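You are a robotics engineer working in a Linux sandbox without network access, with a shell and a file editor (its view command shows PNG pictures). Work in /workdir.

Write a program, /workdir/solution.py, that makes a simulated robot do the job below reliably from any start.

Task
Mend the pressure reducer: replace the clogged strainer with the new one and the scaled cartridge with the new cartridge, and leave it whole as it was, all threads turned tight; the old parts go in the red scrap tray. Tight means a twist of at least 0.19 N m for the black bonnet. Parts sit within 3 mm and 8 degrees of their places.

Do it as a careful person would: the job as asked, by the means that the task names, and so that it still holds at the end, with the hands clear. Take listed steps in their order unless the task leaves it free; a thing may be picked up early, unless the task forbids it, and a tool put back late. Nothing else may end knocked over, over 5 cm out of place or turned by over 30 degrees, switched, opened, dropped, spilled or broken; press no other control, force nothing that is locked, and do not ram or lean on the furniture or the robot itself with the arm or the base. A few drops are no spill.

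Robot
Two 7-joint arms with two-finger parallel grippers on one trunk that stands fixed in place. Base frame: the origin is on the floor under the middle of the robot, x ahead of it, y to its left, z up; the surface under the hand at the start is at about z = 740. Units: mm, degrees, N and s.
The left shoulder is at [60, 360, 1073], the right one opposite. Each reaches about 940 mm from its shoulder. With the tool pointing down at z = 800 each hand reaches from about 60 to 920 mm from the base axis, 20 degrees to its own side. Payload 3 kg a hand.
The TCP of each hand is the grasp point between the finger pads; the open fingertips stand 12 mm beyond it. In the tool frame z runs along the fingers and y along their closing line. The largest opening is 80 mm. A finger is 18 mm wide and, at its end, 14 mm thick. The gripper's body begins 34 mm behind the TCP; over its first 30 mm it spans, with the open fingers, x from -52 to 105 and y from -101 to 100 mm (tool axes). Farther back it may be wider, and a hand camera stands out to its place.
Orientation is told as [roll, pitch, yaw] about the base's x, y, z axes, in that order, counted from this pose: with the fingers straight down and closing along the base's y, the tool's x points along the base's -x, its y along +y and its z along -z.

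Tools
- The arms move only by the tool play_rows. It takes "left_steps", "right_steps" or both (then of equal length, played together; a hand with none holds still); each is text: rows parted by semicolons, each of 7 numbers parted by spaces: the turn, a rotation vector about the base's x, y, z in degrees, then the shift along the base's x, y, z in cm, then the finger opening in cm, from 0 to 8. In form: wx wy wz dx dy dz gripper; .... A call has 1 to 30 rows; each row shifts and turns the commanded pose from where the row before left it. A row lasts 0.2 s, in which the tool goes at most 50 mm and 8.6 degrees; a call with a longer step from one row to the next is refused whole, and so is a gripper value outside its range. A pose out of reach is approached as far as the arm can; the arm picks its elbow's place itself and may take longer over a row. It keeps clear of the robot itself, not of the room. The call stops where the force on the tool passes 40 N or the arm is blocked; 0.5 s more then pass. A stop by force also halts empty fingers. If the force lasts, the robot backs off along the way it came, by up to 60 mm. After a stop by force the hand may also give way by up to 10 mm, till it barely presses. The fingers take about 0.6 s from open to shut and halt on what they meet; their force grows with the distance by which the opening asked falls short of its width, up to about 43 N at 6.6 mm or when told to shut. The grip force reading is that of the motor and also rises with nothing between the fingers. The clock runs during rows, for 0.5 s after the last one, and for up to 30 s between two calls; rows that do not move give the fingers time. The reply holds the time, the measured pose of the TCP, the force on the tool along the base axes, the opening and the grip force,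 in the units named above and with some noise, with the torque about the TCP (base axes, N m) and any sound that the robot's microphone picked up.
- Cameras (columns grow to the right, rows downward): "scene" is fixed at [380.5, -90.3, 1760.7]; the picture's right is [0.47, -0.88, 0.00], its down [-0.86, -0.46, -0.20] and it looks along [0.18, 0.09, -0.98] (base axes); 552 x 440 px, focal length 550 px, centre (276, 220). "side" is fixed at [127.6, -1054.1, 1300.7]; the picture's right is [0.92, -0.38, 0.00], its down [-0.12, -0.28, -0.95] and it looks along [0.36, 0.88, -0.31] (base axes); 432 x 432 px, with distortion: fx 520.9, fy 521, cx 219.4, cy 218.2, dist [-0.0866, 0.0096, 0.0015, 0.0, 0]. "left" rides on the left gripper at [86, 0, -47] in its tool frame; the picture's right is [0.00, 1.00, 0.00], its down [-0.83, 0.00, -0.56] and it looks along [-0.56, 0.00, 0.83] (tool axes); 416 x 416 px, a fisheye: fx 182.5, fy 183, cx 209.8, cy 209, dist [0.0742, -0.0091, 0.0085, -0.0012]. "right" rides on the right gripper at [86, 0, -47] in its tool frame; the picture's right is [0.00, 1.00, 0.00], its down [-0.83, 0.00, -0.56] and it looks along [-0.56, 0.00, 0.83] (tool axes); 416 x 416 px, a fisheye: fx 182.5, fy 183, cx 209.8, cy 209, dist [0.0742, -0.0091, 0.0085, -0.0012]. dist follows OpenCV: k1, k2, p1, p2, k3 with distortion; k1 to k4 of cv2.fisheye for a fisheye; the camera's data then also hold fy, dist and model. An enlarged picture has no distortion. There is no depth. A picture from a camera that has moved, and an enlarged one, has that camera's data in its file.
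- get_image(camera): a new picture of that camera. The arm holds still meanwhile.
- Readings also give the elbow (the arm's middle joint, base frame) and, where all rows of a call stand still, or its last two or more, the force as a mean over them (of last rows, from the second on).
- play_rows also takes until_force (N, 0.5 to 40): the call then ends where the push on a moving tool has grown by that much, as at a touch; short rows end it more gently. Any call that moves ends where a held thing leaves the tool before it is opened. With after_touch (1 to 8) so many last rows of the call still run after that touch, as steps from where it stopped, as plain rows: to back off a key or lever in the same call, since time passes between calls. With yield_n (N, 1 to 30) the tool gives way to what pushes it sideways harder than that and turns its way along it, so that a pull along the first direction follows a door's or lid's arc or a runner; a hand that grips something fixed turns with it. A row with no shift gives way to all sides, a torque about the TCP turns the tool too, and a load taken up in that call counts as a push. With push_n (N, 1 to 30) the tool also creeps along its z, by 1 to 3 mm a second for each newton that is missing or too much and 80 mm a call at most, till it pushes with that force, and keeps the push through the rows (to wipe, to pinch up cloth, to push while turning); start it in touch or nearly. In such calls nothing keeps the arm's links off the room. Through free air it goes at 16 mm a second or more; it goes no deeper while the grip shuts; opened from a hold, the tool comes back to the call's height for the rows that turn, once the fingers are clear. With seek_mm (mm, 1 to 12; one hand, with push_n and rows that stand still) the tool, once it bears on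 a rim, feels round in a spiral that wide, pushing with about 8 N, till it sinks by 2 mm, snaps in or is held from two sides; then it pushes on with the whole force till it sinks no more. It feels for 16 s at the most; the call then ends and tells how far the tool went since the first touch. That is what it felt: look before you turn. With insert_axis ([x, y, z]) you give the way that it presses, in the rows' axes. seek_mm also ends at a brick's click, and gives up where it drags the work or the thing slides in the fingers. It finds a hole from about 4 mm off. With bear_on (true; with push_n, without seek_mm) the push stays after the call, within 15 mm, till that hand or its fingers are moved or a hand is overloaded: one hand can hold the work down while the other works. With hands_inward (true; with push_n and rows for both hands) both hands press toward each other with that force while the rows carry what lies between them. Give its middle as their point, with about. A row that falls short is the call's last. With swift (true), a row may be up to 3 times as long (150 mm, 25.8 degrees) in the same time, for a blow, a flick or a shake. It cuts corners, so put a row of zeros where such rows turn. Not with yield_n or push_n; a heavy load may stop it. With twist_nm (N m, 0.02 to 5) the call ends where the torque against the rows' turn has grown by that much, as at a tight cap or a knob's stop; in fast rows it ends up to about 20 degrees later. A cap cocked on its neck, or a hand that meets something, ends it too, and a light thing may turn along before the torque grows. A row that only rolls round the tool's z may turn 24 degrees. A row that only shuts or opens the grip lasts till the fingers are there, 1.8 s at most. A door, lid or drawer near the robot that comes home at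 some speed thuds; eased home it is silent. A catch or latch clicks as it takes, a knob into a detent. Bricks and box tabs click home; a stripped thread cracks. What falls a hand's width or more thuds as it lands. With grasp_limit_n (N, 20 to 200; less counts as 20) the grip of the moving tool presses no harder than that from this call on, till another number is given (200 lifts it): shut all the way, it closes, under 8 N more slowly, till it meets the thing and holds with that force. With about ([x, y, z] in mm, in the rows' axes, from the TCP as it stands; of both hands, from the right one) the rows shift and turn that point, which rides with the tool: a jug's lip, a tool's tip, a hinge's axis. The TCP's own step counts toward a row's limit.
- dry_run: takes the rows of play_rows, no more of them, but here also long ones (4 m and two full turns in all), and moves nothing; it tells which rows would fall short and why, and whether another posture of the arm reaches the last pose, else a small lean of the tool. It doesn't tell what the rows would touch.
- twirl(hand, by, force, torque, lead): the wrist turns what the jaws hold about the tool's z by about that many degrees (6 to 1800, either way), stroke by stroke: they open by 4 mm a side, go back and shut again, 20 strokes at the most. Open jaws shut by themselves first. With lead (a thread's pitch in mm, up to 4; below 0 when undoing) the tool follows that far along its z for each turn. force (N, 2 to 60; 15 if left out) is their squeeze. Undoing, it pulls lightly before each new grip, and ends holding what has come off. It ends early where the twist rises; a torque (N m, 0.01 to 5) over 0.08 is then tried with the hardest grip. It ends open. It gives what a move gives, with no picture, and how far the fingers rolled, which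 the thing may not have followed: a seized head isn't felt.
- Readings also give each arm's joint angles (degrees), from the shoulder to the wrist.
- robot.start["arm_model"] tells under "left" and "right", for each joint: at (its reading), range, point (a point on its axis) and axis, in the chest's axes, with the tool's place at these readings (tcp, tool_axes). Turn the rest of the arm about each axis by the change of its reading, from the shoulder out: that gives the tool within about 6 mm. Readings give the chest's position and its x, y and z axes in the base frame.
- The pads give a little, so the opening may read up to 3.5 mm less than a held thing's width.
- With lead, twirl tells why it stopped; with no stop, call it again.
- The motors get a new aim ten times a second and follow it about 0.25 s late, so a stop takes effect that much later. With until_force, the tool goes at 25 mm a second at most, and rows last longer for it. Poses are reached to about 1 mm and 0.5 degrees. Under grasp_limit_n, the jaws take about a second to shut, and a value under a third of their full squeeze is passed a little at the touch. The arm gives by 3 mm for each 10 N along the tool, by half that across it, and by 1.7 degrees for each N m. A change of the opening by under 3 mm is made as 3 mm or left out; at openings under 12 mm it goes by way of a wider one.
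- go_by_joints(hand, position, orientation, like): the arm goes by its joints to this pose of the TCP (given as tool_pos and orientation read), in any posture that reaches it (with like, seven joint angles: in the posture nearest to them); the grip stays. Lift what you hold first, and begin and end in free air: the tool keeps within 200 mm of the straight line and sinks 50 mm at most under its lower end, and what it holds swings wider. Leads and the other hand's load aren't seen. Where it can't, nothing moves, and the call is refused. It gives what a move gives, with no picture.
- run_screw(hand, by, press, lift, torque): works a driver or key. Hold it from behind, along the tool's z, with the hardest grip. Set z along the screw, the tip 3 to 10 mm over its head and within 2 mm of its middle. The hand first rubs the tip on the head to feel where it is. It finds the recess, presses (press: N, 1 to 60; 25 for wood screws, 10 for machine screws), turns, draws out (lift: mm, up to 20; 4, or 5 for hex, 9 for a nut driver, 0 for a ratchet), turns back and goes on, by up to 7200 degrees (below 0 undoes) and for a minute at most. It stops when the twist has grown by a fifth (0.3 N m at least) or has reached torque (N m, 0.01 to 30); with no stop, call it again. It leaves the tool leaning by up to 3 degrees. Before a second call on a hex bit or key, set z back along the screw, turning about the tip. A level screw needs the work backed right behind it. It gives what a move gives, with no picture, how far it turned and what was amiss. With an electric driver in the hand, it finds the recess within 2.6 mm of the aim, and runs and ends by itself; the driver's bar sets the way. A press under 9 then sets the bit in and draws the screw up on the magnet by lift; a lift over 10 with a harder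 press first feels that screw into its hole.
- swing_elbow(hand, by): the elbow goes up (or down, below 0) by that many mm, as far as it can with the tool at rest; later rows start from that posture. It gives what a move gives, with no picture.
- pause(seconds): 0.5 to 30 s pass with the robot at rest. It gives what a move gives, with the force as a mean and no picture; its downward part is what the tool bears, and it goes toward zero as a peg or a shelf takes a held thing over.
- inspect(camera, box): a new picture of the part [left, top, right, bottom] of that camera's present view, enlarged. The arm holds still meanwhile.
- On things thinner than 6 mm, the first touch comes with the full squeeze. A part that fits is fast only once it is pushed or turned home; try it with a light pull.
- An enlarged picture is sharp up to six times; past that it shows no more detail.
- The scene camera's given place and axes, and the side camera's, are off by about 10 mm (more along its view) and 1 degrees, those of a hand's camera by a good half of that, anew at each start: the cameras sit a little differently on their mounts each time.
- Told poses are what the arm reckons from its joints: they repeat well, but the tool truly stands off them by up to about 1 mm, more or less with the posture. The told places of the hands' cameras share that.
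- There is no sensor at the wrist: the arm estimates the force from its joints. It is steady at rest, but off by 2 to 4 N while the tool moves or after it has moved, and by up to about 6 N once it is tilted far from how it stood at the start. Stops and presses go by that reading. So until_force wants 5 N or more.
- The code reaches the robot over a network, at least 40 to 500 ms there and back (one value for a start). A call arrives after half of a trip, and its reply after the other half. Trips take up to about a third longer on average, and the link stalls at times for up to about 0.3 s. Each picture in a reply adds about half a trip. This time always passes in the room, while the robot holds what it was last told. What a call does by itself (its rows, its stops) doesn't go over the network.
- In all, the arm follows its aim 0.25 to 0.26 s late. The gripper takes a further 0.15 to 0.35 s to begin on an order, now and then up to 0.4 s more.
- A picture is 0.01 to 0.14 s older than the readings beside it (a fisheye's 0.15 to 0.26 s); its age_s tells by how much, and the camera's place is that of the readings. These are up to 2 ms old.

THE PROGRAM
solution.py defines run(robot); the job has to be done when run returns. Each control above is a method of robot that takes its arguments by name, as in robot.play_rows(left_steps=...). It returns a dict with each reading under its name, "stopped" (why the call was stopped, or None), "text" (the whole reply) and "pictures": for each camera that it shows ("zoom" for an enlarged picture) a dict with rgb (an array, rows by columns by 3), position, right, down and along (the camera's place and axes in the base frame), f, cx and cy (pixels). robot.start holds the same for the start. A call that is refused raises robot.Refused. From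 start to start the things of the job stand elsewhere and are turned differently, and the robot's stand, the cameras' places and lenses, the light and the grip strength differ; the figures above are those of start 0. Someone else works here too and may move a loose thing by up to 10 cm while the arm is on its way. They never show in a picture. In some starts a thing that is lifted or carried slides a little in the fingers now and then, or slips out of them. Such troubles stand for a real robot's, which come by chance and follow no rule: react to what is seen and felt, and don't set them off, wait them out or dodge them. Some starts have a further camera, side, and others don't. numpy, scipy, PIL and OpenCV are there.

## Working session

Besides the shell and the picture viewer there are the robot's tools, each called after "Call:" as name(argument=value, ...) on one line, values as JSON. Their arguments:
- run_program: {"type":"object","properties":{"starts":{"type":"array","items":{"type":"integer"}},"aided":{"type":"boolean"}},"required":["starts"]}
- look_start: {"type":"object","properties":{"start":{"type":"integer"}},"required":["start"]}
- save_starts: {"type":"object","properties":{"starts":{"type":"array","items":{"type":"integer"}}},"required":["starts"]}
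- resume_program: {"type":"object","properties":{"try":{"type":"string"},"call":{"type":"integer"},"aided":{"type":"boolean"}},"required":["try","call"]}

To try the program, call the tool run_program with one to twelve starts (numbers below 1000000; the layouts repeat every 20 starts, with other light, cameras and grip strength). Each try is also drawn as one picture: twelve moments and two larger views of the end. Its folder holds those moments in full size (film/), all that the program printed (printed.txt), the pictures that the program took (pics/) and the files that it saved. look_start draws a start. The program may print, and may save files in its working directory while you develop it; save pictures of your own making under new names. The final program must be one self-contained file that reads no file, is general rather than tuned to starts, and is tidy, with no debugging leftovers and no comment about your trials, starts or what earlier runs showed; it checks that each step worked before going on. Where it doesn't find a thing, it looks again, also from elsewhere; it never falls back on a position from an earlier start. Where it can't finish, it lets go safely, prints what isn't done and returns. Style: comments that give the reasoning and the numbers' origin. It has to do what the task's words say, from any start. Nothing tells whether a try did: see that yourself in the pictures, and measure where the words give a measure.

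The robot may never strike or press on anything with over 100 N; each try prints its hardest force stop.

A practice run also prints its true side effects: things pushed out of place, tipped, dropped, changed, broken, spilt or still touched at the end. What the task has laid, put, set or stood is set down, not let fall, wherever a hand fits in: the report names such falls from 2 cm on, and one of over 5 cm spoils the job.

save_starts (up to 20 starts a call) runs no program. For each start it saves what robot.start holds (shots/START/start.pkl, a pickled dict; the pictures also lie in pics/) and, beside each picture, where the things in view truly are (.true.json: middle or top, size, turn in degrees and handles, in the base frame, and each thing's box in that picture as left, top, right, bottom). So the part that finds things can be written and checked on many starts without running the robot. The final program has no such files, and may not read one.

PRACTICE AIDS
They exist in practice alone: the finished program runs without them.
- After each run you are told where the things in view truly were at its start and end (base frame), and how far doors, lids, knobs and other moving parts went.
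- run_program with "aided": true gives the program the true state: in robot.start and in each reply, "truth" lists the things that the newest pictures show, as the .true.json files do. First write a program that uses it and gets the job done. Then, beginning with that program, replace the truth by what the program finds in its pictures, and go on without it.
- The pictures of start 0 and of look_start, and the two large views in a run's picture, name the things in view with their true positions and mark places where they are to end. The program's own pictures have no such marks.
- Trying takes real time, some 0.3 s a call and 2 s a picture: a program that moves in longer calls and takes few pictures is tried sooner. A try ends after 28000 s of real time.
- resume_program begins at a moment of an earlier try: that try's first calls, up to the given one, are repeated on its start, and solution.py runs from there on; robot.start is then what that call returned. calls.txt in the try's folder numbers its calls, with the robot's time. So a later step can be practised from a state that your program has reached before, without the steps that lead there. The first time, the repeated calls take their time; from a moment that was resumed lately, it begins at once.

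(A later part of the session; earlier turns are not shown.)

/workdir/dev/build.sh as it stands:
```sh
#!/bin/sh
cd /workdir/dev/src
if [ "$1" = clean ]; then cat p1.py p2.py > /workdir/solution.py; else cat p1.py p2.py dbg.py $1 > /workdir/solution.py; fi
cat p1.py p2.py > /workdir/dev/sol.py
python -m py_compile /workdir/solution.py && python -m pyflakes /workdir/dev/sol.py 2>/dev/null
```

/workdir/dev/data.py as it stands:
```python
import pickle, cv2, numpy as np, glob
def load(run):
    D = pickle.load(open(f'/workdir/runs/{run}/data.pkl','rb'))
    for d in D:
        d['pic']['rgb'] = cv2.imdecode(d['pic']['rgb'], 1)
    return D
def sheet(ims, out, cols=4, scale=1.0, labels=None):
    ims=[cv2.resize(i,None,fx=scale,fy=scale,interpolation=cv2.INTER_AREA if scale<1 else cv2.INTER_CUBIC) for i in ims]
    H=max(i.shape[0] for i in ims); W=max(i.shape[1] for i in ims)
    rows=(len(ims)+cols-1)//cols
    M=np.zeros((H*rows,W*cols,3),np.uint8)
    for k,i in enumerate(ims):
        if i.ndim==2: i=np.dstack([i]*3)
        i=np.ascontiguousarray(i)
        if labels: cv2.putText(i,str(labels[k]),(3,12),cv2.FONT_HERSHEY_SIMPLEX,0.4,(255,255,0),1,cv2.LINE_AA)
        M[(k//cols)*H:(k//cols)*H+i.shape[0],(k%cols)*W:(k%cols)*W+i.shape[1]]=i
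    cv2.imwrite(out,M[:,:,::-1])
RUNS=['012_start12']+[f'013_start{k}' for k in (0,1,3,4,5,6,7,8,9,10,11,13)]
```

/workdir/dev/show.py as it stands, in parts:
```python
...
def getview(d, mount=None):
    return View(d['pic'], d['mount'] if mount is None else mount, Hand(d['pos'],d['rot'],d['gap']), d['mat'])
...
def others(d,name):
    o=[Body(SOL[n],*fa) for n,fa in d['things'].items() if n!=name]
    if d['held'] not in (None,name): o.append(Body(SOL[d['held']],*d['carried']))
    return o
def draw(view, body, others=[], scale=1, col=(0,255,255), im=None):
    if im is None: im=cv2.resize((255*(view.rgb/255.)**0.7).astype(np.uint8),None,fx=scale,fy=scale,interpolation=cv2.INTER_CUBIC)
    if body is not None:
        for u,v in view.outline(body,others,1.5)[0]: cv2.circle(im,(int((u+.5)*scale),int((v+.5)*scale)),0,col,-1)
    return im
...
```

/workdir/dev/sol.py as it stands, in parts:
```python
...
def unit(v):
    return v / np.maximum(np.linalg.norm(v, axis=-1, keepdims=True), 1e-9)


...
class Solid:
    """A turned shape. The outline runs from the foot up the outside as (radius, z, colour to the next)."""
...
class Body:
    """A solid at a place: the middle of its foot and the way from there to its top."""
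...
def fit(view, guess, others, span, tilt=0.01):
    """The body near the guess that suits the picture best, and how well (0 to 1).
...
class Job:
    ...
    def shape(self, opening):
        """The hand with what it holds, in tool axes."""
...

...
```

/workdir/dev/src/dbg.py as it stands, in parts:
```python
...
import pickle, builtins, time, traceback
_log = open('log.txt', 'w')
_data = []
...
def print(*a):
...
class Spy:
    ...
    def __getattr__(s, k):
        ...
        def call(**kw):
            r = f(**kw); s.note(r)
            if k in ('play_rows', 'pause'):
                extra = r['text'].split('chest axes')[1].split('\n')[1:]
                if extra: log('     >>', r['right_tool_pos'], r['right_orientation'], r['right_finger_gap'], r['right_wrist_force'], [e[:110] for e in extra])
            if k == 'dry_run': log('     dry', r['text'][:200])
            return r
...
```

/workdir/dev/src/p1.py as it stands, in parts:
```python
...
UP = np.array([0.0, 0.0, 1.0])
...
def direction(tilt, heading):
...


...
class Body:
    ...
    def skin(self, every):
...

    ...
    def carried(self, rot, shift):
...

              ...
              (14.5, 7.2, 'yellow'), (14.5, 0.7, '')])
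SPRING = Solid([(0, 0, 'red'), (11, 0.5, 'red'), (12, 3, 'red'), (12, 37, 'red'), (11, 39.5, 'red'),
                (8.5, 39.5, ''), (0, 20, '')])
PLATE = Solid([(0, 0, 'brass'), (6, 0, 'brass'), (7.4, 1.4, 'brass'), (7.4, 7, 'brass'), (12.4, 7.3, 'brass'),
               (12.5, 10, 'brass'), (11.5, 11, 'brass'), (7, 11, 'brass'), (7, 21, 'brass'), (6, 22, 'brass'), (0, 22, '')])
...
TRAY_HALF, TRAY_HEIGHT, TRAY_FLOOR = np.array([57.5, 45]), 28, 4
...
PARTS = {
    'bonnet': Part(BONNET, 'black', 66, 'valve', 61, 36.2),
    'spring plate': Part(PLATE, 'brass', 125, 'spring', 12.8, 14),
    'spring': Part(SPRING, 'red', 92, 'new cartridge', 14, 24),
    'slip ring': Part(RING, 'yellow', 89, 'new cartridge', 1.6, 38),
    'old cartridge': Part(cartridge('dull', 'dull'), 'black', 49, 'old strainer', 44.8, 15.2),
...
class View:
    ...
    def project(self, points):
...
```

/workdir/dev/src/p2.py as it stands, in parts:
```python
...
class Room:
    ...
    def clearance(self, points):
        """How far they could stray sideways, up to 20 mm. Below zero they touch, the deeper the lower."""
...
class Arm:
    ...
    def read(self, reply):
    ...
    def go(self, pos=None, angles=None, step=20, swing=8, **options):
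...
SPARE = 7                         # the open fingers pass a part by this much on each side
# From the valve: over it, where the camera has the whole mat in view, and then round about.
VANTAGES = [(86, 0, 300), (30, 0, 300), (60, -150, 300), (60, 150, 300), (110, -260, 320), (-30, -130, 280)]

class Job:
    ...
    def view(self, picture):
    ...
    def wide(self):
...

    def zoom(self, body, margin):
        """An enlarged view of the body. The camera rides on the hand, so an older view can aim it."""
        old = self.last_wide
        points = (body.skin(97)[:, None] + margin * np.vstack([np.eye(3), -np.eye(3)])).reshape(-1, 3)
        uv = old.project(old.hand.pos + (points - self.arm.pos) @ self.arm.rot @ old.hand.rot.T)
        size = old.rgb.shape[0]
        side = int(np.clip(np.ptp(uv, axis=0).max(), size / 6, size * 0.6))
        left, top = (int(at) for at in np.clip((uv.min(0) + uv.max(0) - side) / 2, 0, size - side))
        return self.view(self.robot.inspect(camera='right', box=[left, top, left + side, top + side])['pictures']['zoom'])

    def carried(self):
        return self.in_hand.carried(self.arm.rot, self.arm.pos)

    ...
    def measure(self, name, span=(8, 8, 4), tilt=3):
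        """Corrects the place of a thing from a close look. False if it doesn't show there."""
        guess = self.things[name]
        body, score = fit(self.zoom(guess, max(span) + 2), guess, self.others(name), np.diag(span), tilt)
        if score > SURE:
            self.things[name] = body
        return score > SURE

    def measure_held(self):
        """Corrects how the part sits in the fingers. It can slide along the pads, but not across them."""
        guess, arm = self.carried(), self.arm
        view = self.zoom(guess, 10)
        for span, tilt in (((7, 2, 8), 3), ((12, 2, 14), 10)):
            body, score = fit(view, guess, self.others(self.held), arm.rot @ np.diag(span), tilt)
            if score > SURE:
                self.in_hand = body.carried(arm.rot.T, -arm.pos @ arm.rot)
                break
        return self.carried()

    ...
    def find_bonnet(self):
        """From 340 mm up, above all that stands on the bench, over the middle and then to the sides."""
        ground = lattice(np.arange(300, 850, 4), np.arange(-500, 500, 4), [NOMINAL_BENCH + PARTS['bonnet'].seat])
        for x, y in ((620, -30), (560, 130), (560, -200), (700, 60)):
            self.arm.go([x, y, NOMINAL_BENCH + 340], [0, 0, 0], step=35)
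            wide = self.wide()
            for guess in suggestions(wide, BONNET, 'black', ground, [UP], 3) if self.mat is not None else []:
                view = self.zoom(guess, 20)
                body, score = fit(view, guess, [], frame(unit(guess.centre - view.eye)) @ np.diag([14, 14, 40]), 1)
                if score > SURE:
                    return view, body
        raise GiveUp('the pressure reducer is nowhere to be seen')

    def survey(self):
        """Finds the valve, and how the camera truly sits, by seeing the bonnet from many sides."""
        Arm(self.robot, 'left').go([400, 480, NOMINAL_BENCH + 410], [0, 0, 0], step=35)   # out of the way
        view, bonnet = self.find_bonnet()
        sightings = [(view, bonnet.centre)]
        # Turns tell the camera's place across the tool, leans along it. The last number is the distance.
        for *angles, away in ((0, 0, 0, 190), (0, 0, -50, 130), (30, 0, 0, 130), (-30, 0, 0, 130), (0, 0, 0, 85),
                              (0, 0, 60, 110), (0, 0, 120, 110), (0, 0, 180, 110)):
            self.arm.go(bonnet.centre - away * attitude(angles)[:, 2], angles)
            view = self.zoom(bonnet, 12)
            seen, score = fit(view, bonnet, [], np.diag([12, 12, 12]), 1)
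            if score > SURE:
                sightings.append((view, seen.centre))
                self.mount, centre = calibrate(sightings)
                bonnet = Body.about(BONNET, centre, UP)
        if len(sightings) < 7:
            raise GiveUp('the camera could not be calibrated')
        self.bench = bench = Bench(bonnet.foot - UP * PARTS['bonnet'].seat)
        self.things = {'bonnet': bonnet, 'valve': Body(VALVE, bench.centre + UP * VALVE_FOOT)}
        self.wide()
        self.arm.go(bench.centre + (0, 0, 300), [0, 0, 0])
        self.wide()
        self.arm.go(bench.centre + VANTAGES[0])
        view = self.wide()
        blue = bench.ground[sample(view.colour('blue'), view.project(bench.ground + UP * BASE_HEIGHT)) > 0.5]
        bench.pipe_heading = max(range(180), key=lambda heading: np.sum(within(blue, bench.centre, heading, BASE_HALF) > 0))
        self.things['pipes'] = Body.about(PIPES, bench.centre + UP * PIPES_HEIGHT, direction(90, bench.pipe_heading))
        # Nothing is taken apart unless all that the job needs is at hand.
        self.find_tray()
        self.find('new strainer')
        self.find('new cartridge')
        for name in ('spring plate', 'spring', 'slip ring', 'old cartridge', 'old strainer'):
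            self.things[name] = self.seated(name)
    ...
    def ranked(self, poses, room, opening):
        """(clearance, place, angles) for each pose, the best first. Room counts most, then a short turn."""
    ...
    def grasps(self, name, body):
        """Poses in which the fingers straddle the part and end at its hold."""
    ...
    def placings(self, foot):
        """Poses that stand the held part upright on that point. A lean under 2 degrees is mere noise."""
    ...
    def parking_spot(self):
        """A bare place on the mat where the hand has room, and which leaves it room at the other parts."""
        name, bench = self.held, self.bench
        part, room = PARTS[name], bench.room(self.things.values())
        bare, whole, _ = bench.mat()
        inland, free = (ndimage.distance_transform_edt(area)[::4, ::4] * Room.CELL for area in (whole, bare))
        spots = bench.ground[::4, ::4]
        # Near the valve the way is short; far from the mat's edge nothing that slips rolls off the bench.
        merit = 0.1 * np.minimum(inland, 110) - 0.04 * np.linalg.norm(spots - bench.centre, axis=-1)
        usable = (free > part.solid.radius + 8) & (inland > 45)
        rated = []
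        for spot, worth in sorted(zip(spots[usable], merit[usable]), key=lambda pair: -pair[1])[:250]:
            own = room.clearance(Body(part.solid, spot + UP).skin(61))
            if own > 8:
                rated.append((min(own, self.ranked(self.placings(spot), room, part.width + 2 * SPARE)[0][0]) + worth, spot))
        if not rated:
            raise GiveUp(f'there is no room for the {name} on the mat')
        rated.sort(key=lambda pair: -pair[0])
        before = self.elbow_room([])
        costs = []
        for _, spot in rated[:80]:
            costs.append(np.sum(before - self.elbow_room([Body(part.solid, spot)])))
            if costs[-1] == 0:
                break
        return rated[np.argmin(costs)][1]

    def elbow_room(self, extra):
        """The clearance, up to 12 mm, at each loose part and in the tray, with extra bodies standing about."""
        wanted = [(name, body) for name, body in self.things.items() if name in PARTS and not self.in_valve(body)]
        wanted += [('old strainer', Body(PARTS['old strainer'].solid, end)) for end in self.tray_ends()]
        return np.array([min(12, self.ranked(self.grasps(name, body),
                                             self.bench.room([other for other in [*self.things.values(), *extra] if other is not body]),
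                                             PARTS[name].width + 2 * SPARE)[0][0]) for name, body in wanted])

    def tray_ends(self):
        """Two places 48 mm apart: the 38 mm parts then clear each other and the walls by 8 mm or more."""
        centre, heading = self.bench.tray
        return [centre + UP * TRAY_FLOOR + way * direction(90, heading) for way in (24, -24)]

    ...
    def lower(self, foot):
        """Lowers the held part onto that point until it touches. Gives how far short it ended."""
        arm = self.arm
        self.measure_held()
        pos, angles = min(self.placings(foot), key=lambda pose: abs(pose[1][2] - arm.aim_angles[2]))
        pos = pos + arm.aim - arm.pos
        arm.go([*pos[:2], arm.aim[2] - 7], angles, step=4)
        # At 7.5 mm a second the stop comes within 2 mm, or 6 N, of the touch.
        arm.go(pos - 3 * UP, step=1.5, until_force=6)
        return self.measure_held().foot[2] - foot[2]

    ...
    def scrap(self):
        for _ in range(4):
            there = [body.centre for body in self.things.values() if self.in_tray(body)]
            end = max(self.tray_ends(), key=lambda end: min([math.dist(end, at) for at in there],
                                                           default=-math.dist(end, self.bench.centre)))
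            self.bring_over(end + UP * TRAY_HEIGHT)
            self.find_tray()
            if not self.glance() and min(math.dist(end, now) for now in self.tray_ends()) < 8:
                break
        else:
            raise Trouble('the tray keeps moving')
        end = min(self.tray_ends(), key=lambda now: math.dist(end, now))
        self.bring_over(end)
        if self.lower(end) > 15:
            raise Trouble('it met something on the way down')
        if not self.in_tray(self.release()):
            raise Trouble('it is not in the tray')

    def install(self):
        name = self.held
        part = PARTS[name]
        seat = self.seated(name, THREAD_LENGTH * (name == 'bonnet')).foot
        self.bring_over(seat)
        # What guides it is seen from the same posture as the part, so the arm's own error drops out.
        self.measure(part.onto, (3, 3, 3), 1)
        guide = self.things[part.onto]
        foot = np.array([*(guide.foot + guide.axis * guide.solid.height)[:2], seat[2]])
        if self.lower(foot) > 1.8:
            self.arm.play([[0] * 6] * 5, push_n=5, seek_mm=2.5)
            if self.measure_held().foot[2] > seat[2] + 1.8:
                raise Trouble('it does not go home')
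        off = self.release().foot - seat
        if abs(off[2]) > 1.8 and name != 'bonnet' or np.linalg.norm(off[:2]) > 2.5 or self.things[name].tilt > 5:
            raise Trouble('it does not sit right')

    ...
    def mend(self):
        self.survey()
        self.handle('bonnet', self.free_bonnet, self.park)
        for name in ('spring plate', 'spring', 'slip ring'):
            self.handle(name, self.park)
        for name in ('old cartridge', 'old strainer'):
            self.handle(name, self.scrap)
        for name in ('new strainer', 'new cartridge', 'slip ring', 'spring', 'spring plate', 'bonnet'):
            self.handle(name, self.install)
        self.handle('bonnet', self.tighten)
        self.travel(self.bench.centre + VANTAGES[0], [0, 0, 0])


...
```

View /tmp/a.png

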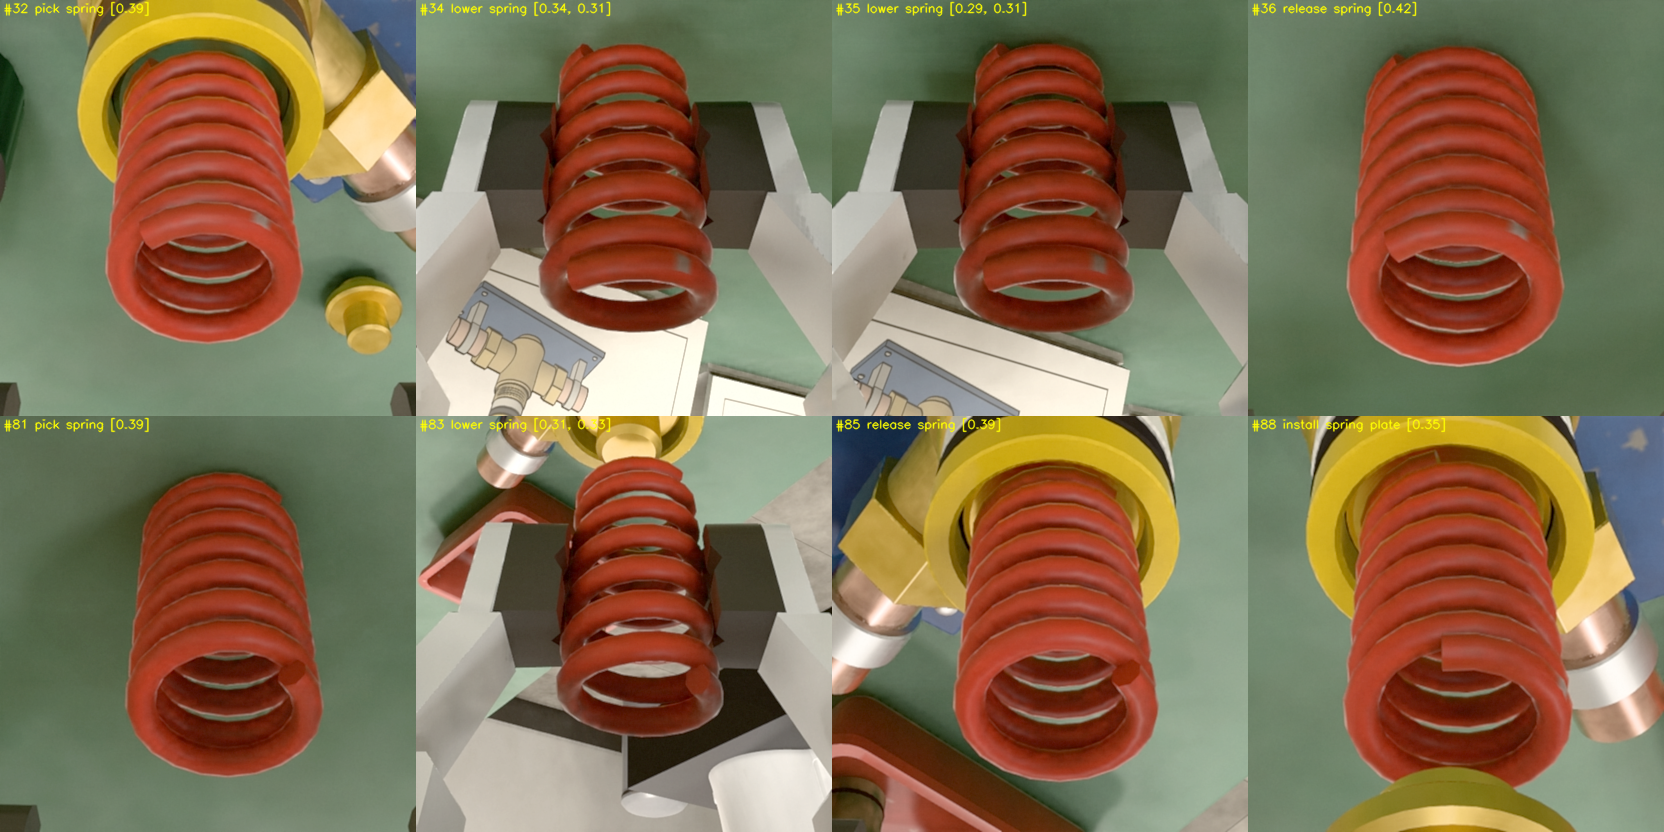

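```bash
cd /workdir/dev; export OMP_NUM_THREADS=1 OPENBLAS_NUM_THREADS=1; cat > t5.py <<'E'
from show import *
import sol, glob
def scaled(d,k):
    p=dict(d['pic']); n=int(round(416*k)); k=n/416
    p['rgb']=cv2.resize(p['rgb'],(n,n),interpolation=cv2.INTER_AREA); p['f']*=k; p['cx']*=k; p['cy']*=k
    return dict(d,pic=p)
S=[]
for r in sys.argv[1:]:
    D=load(r); dz=pickle.load(open(f'../runs/{r}/bench.pkl','rb'))['centre'][2]-740
    for d in D:
        if d['fits'] and d['fits'][0][0]=='spring':
            t=d['truth']['red valve spring']
            if t['tilt']<3: S.append((d,np.array([*t['centre'][:2],t['foot_top_z'][0]+dz-.3])))
print(len(S))
def test(solid,ppm,show=False):
    rng=np.random.default_rng(0); res=[]; ims=[]
    for d,foot in S:
        held=d['held']=='spring'
        dist=(foot+[0,0,20]-d['pic']['position'])@d['pic']['along']
        v=getview(scaled(d,min(1,ppm*dist/d['pic']['f'])))
        span=d['rot']@np.diag([7,2,8.]) if held else np.diag([8,8,4.])
        g=Body(solid,foot+span@(unit(rng.normal(size=3))*rng.uniform(0,.6)))
        b,sc=fit(v,g,others(d,'spring'),span,3)
        res.append((held,sc,*((b.foot+b.axis*20-foot-[0,0,20])@d['rot']),b.tilt))
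        ims.append(draw(v,b,others(d,'spring'),416/v.rgb.shape[0]))
    res=np.array(res)
    for h in (0,1):
        a=res[res[:,0]==h]; print('  ppm',ppm,'held',h,len(a),'sc',a[:,1].mean().round(2),a[:,1].min().round(2),'mean',a[:,2:5].mean(0).round(1),'sd',a[:,2:5].std(0).round(1),'tilt',a[:,5].mean().round(1),a[:,5].max().round(1))
    if show: sheet(ims[:12],'/tmp/a.png',4)
def mk(r,z0,z1,ri,zi): return Solid([(0,z0,'red'),(r,z0,'red'),(r,z1,'red'),(ri,zi,''),(ri,5,''),(0,5,'')])
if __name__=='__main__':
  for args in ((11.7,2,38,8.5,38.2),(11.5,2,37.5,8.5,37.6),(11.8,3,37,8.5,37.1)):
    print(args)
    for ppm in (1.5,2.2,3.2): test(mk(*args),ppm)
  test(mk(11.7,2,38,8.5,38.2),2.2,True)
E
python t5.py 015_start2 015_start14
```

```text
45
(11.7, 2, 38, 8.5, 38.2)
  ppm 1.5 held 0 22 sc 0.59 0.52 mean [ 1.3 -0.3 -0.7] sd [1.1 0.3 0.8] tilt 1.0 2.2
  ppm 1.5 held 1 23 sc 0.45 0.37 mean [-1.1 -0.3 -0.2] sd [1.8 0.5 0.8] tilt 1.0 2.5
  ppm 2.2 held 0 22 sc 0.59 0.53 mean [ 1.7 -0.4 -0.9] sd [0.4 0.2 0.3] tilt 0.9 3.4
  ppm 2.2 held 1 23 sc 0.41 0.34 mean [-1.  -0.1 -0. ] sd [2.7 0.5 1.5] tilt 0.9 2.0
  ppm 3.2 held 0 22 sc 0.53 0.49 mean [ 1.8 -0.4 -1. ] sd [0.4 0.3 0.4] tilt 0.6 1.2
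  ppm 3.2 held 1 23 sc 0.37 0.33 mean [-0.7 -0.3 -0.3] sd [1.9 0.6 0.8] tilt 0.7 1.6
(11.5, 2, 37.5, 8.5, 37.6)
  ppm 1.5 held 0 22 sc 0.58 0.49 mean [ 2.4 -0.3 -1.9] sd [1.  0.3 0.8] tilt 1.0 2.4
  ppm 1.5 held 1 23 sc 0.42 0.34 mean [-0.3 -0.1 -1. ] sd [2.6 0.5 0.9] tilt 1.1 2.2
  ppm 2.2 held 0 22 sc 0.57 0.49 mean [ 2.5 -0.4 -2.2] sd [0.9 0.3 0.7] tilt 1.0 2.8
  ppm 2.2 held 1 23 sc 0.4 0.35 mean [ 0.4 -0.2 -1.1] sd [2.8 0.6 0.9] tilt 0.9 2.3
  ppm 3.2 held 0 22 sc 0.52 0.47 mean [ 2.8 -0.4 -2.2] sd [0.4 0.3 0.5] tilt 0.8 2.8
  ppm 3.2 held 1 23 sc 0.36 0.3 mean [-0.5  0.  -0.4] sd [3.3 0.6 1.8] tilt 1.0 2.2
(11.8, 3, 37, 8.5, 37.1)
  ppm 1.5 held 0 22 sc 0.6 0.55 mean [-0.7 -0.2 -0.3] sd [1.4 0.3 1. ] tilt 1.5 2.1
  ppm 1.5 held 1 23 sc 0.43 0.36 mean [ 0.8 -0.4 -1.7] sd [2.5 0.6 0.9] tilt 0.9 2.4
  ppm 2.2 held 0 22 sc 0.58 0.51 mean [ 0.3 -0.3 -1. ] sd [1.3 0.3 0.9] tilt 1.1 2.7
  ppm 2.2 held 1 23 sc 0.4 0.33 mean [-0.1 -0.3 -1.1] sd [2.1 0.5 1.3] tilt 1.0 2.4
  ppm 3.2 held 0 22 sc 0.55 0.49 mean [ 0.9 -0.3 -1.3] sd [0.6 0.2 0.5] tilt 0.7 1.5
  ppm 3.2 held 1 23 sc 0.37 0.32 mean [-0.6 -0.3 -1.4] sd [2.3 0.6 0.8] tilt 1.1 2.1
  ppm 2.2 held 0 22 sc 0.59 0.53 mean [ 1.7 -0.4 -0.9] sd [0.4 0.2 0.3] tilt 0.9 3.4
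  ppm 2.2 held 1 23 sc 0.41 0.34 mean [-1.  -0.1 -0. ] sd [2.7 0.5 1.5] tilt 0.9 2.0
```

View /tmp/a.png

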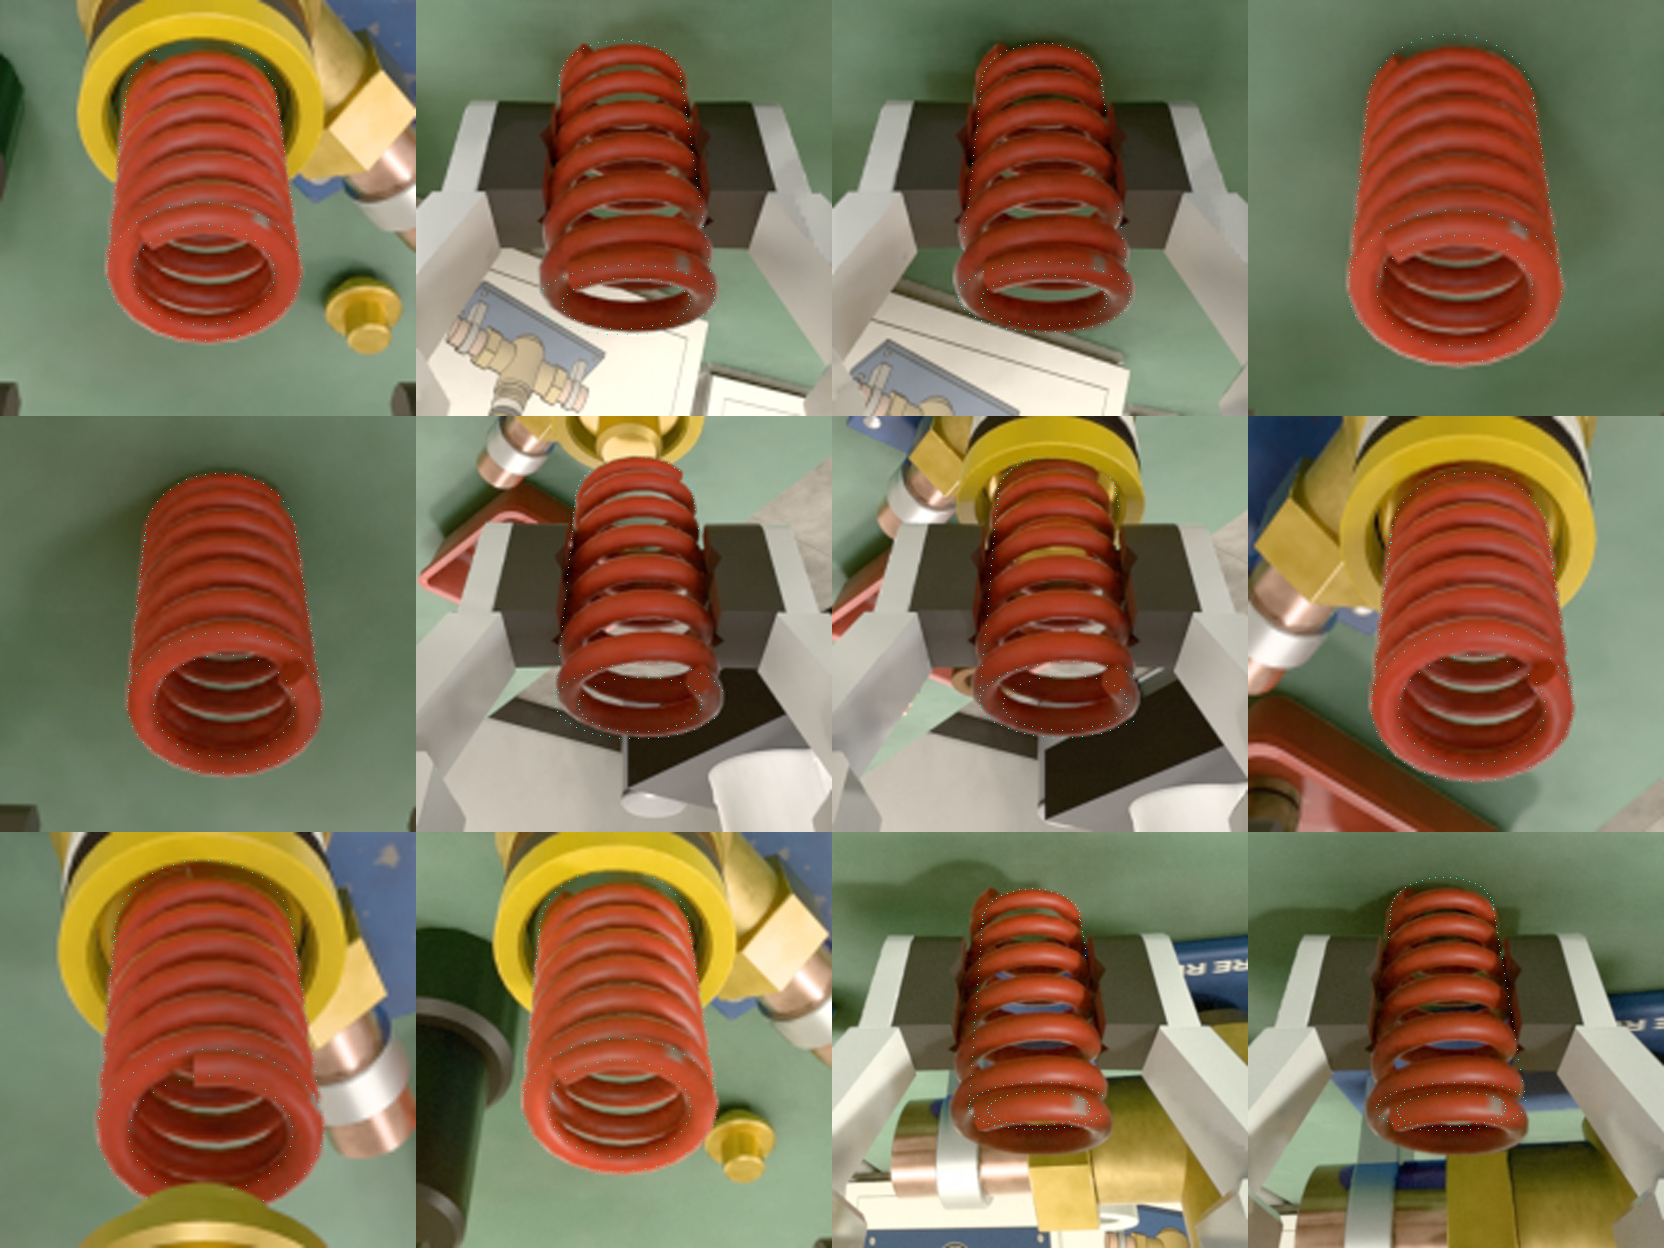

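```bash
cd /workdir/dev/src; python - <<'E'
s=open('p1.py').read()
a=s.index("SPRING = Solid"); b=s.index("PLATE = Solid")
s=s[:a]+"SPRING = Solid([(0, 0, 'red'), (12, 2.5, 'red'), (12, 38, 'red'), (8.6, 38.2, ''), (8.6, 3, ''), (0, 3, '')])\n"+s[b:]
s=s.replace("'new cartridge', 14, 24)","'new cartridge', 27, 24)")
open('p1.py','w').write(s)
s=open('p2.py').read()
a=s.index("    def zoom(self, body, margin):"); b=s.index("    def carried(self):")
s=s[:a]+'''    def zoom(self, body):
        """An enlarged view, 110 mm wide or more: finer detail than that isn't in the outlines."""
        old = self.last_wide   # the camera rides on the hand, so an older view can aim it
        centre = old.hand.pos + (body.centre - self.arm.pos) @ self.arm.rot @ old.hand.rot.T
        size, half = old.rgb.shape[0], max(55, body.solid.height / 2 + 20)
        side = int(np.clip(2 * old.picture['f'] * math.atan(half / math.dist(centre, old.eye)), size / 6, size * 0.6))
        left, top = (int(at) for at in np.clip(old.project(centre) - side / 2, 0, size - side))
        return self.view(self.robot.inspect(camera='right', box=[left, top, left + side, top + side])['pictures']['zoom'])

'''+s[b:]
s=s.replace("self.zoom(guess, max(span) + 2)","self.zoom(guess)").replace("self.zoom(guess, 10)","self.zoom(guess)").replace("self.zoom(guess, 20)","self.zoom(guess)").replace("self.zoom(bonnet, 12)","self.zoom(bonnet)")
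s=s.replace("arm.go(pos - 3 * UP, step=1.5, until_force=6)","arm.go(pos - 1.5 * UP, step=1.5, until_force=6)")
s=s.replace("if abs(off[2]) > 1.8 and name != 'bonnet' or np.linalg.norm(off[:2]) > 2.5","if abs(off[2]) > 2.5 and name != 'bonnet' or np.linalg.norm(off[:2]) > 3.5")
s=s.replace("""        wanted += [('old strainer', Body(PARTS['old strainer'].solid, end)) for end in self.tray_ends()]
        return np.array([min(12, self.ranked(self.grasps(name, body),
                                             self.bench.room([other for other in [*self.things.values(), *extra] if other is not body]),
                                             PARTS[name].width + 2 * SPARE)[0][0]) for name, body in wanted])
""","""        scrap = [(name, Body(PARTS[name].solid, end)) for name, end in zip(OLD, self.tray_ends())]
        bodies = [*self.things.values(), *extra, *(body for _, body in scrap)]
        return np.array([min(12, self.ranked(self.grasps(name, body), self.bench.room(set(bodies) - {body}),
                                             PARTS[name].width + 2 * SPARE)[0][0]) for name, body in wanted + scrap])
""")
s=s.replace("""        return [centre + UP * TRAY_FLOOR + way * direction(90, heading) for way in (24, -24)]""",
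"""        ends = [centre + UP * TRAY_FLOOR + way * direction(90, heading) for way in (24, -24)]
        return sorted(ends, key=lambda end: -math.dist(end, self.bench.centre))""")
s=s.replace("""            end = max(self.tray_ends(), key=lambda end: min([math.dist(end, at) for at in there],
                                                           default=-math.dist(end, self.bench.centre)))
""","""            end = max(self.tray_ends(), key=lambda end: min([math.dist(end, at) for at in there], default=0))
""")
s=s.replace("# From the valve: over it,","OLD = ('old cartridge', 'old strainer')\n# From the valve: over it,")
s=s.replace("        for name in ('old cartridge', 'old strainer'):\n            self.handle","        for name in OLD:\n            self.handle")
s=s.replace("""            own = room.clearance(Body(part.solid, spot + UP).skin(61))
            if own > 8:
                rated.append((min(own, self.ranked(self.placings(spot), room, part.width + 2 * SPARE)[0][0]) + worth, spot))
""","""            own = room.clearance(Body(part.solid, spot + UP).skin(61))
            if own > 8:
                rated.append((min(own, self.ranked(self.placings(spot), room, part.width + 2 * SPARE)[0][0]) + worth, spot))
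""")
s=s.replace("""        part, room = PARTS[name], bench.room(self.things.values())
""","""        part = PARTS[name]
        room = bench.room([*self.things.values(), *(Body(PARTS[OLD[0]].solid, end) for end in self.tray_ends())])
""")
s=s.replace("VANTAGES = [(86, 0, 300), (30, 0, 300),","VANTAGES = [(86, 0, 300), (10, 0, 300),")
s=s.replace("        self.arm.go(bench.centre + VANTAGES[0])\n        view = self.wide()\n","        self.arm.go(bench.centre + VANTAGES[0])\n        view = self.wide()\n")
open('p2.py','w').write(s)
s=open('dbg.py').read()
s=s.replace("extra = r['text'].split('chest axes')[1].split('\\n')[1:]","extra = [e for e in r['text'].split('chest axes')[1].split('\\n')[1:] if 'stops so far' not in e]")
s=s.replace("_log = open","np.set_printoptions(suppress=True)\n_log = open")
open('dbg.py','w').write(s)
E
../build.sh
```

```text
(no output)
```

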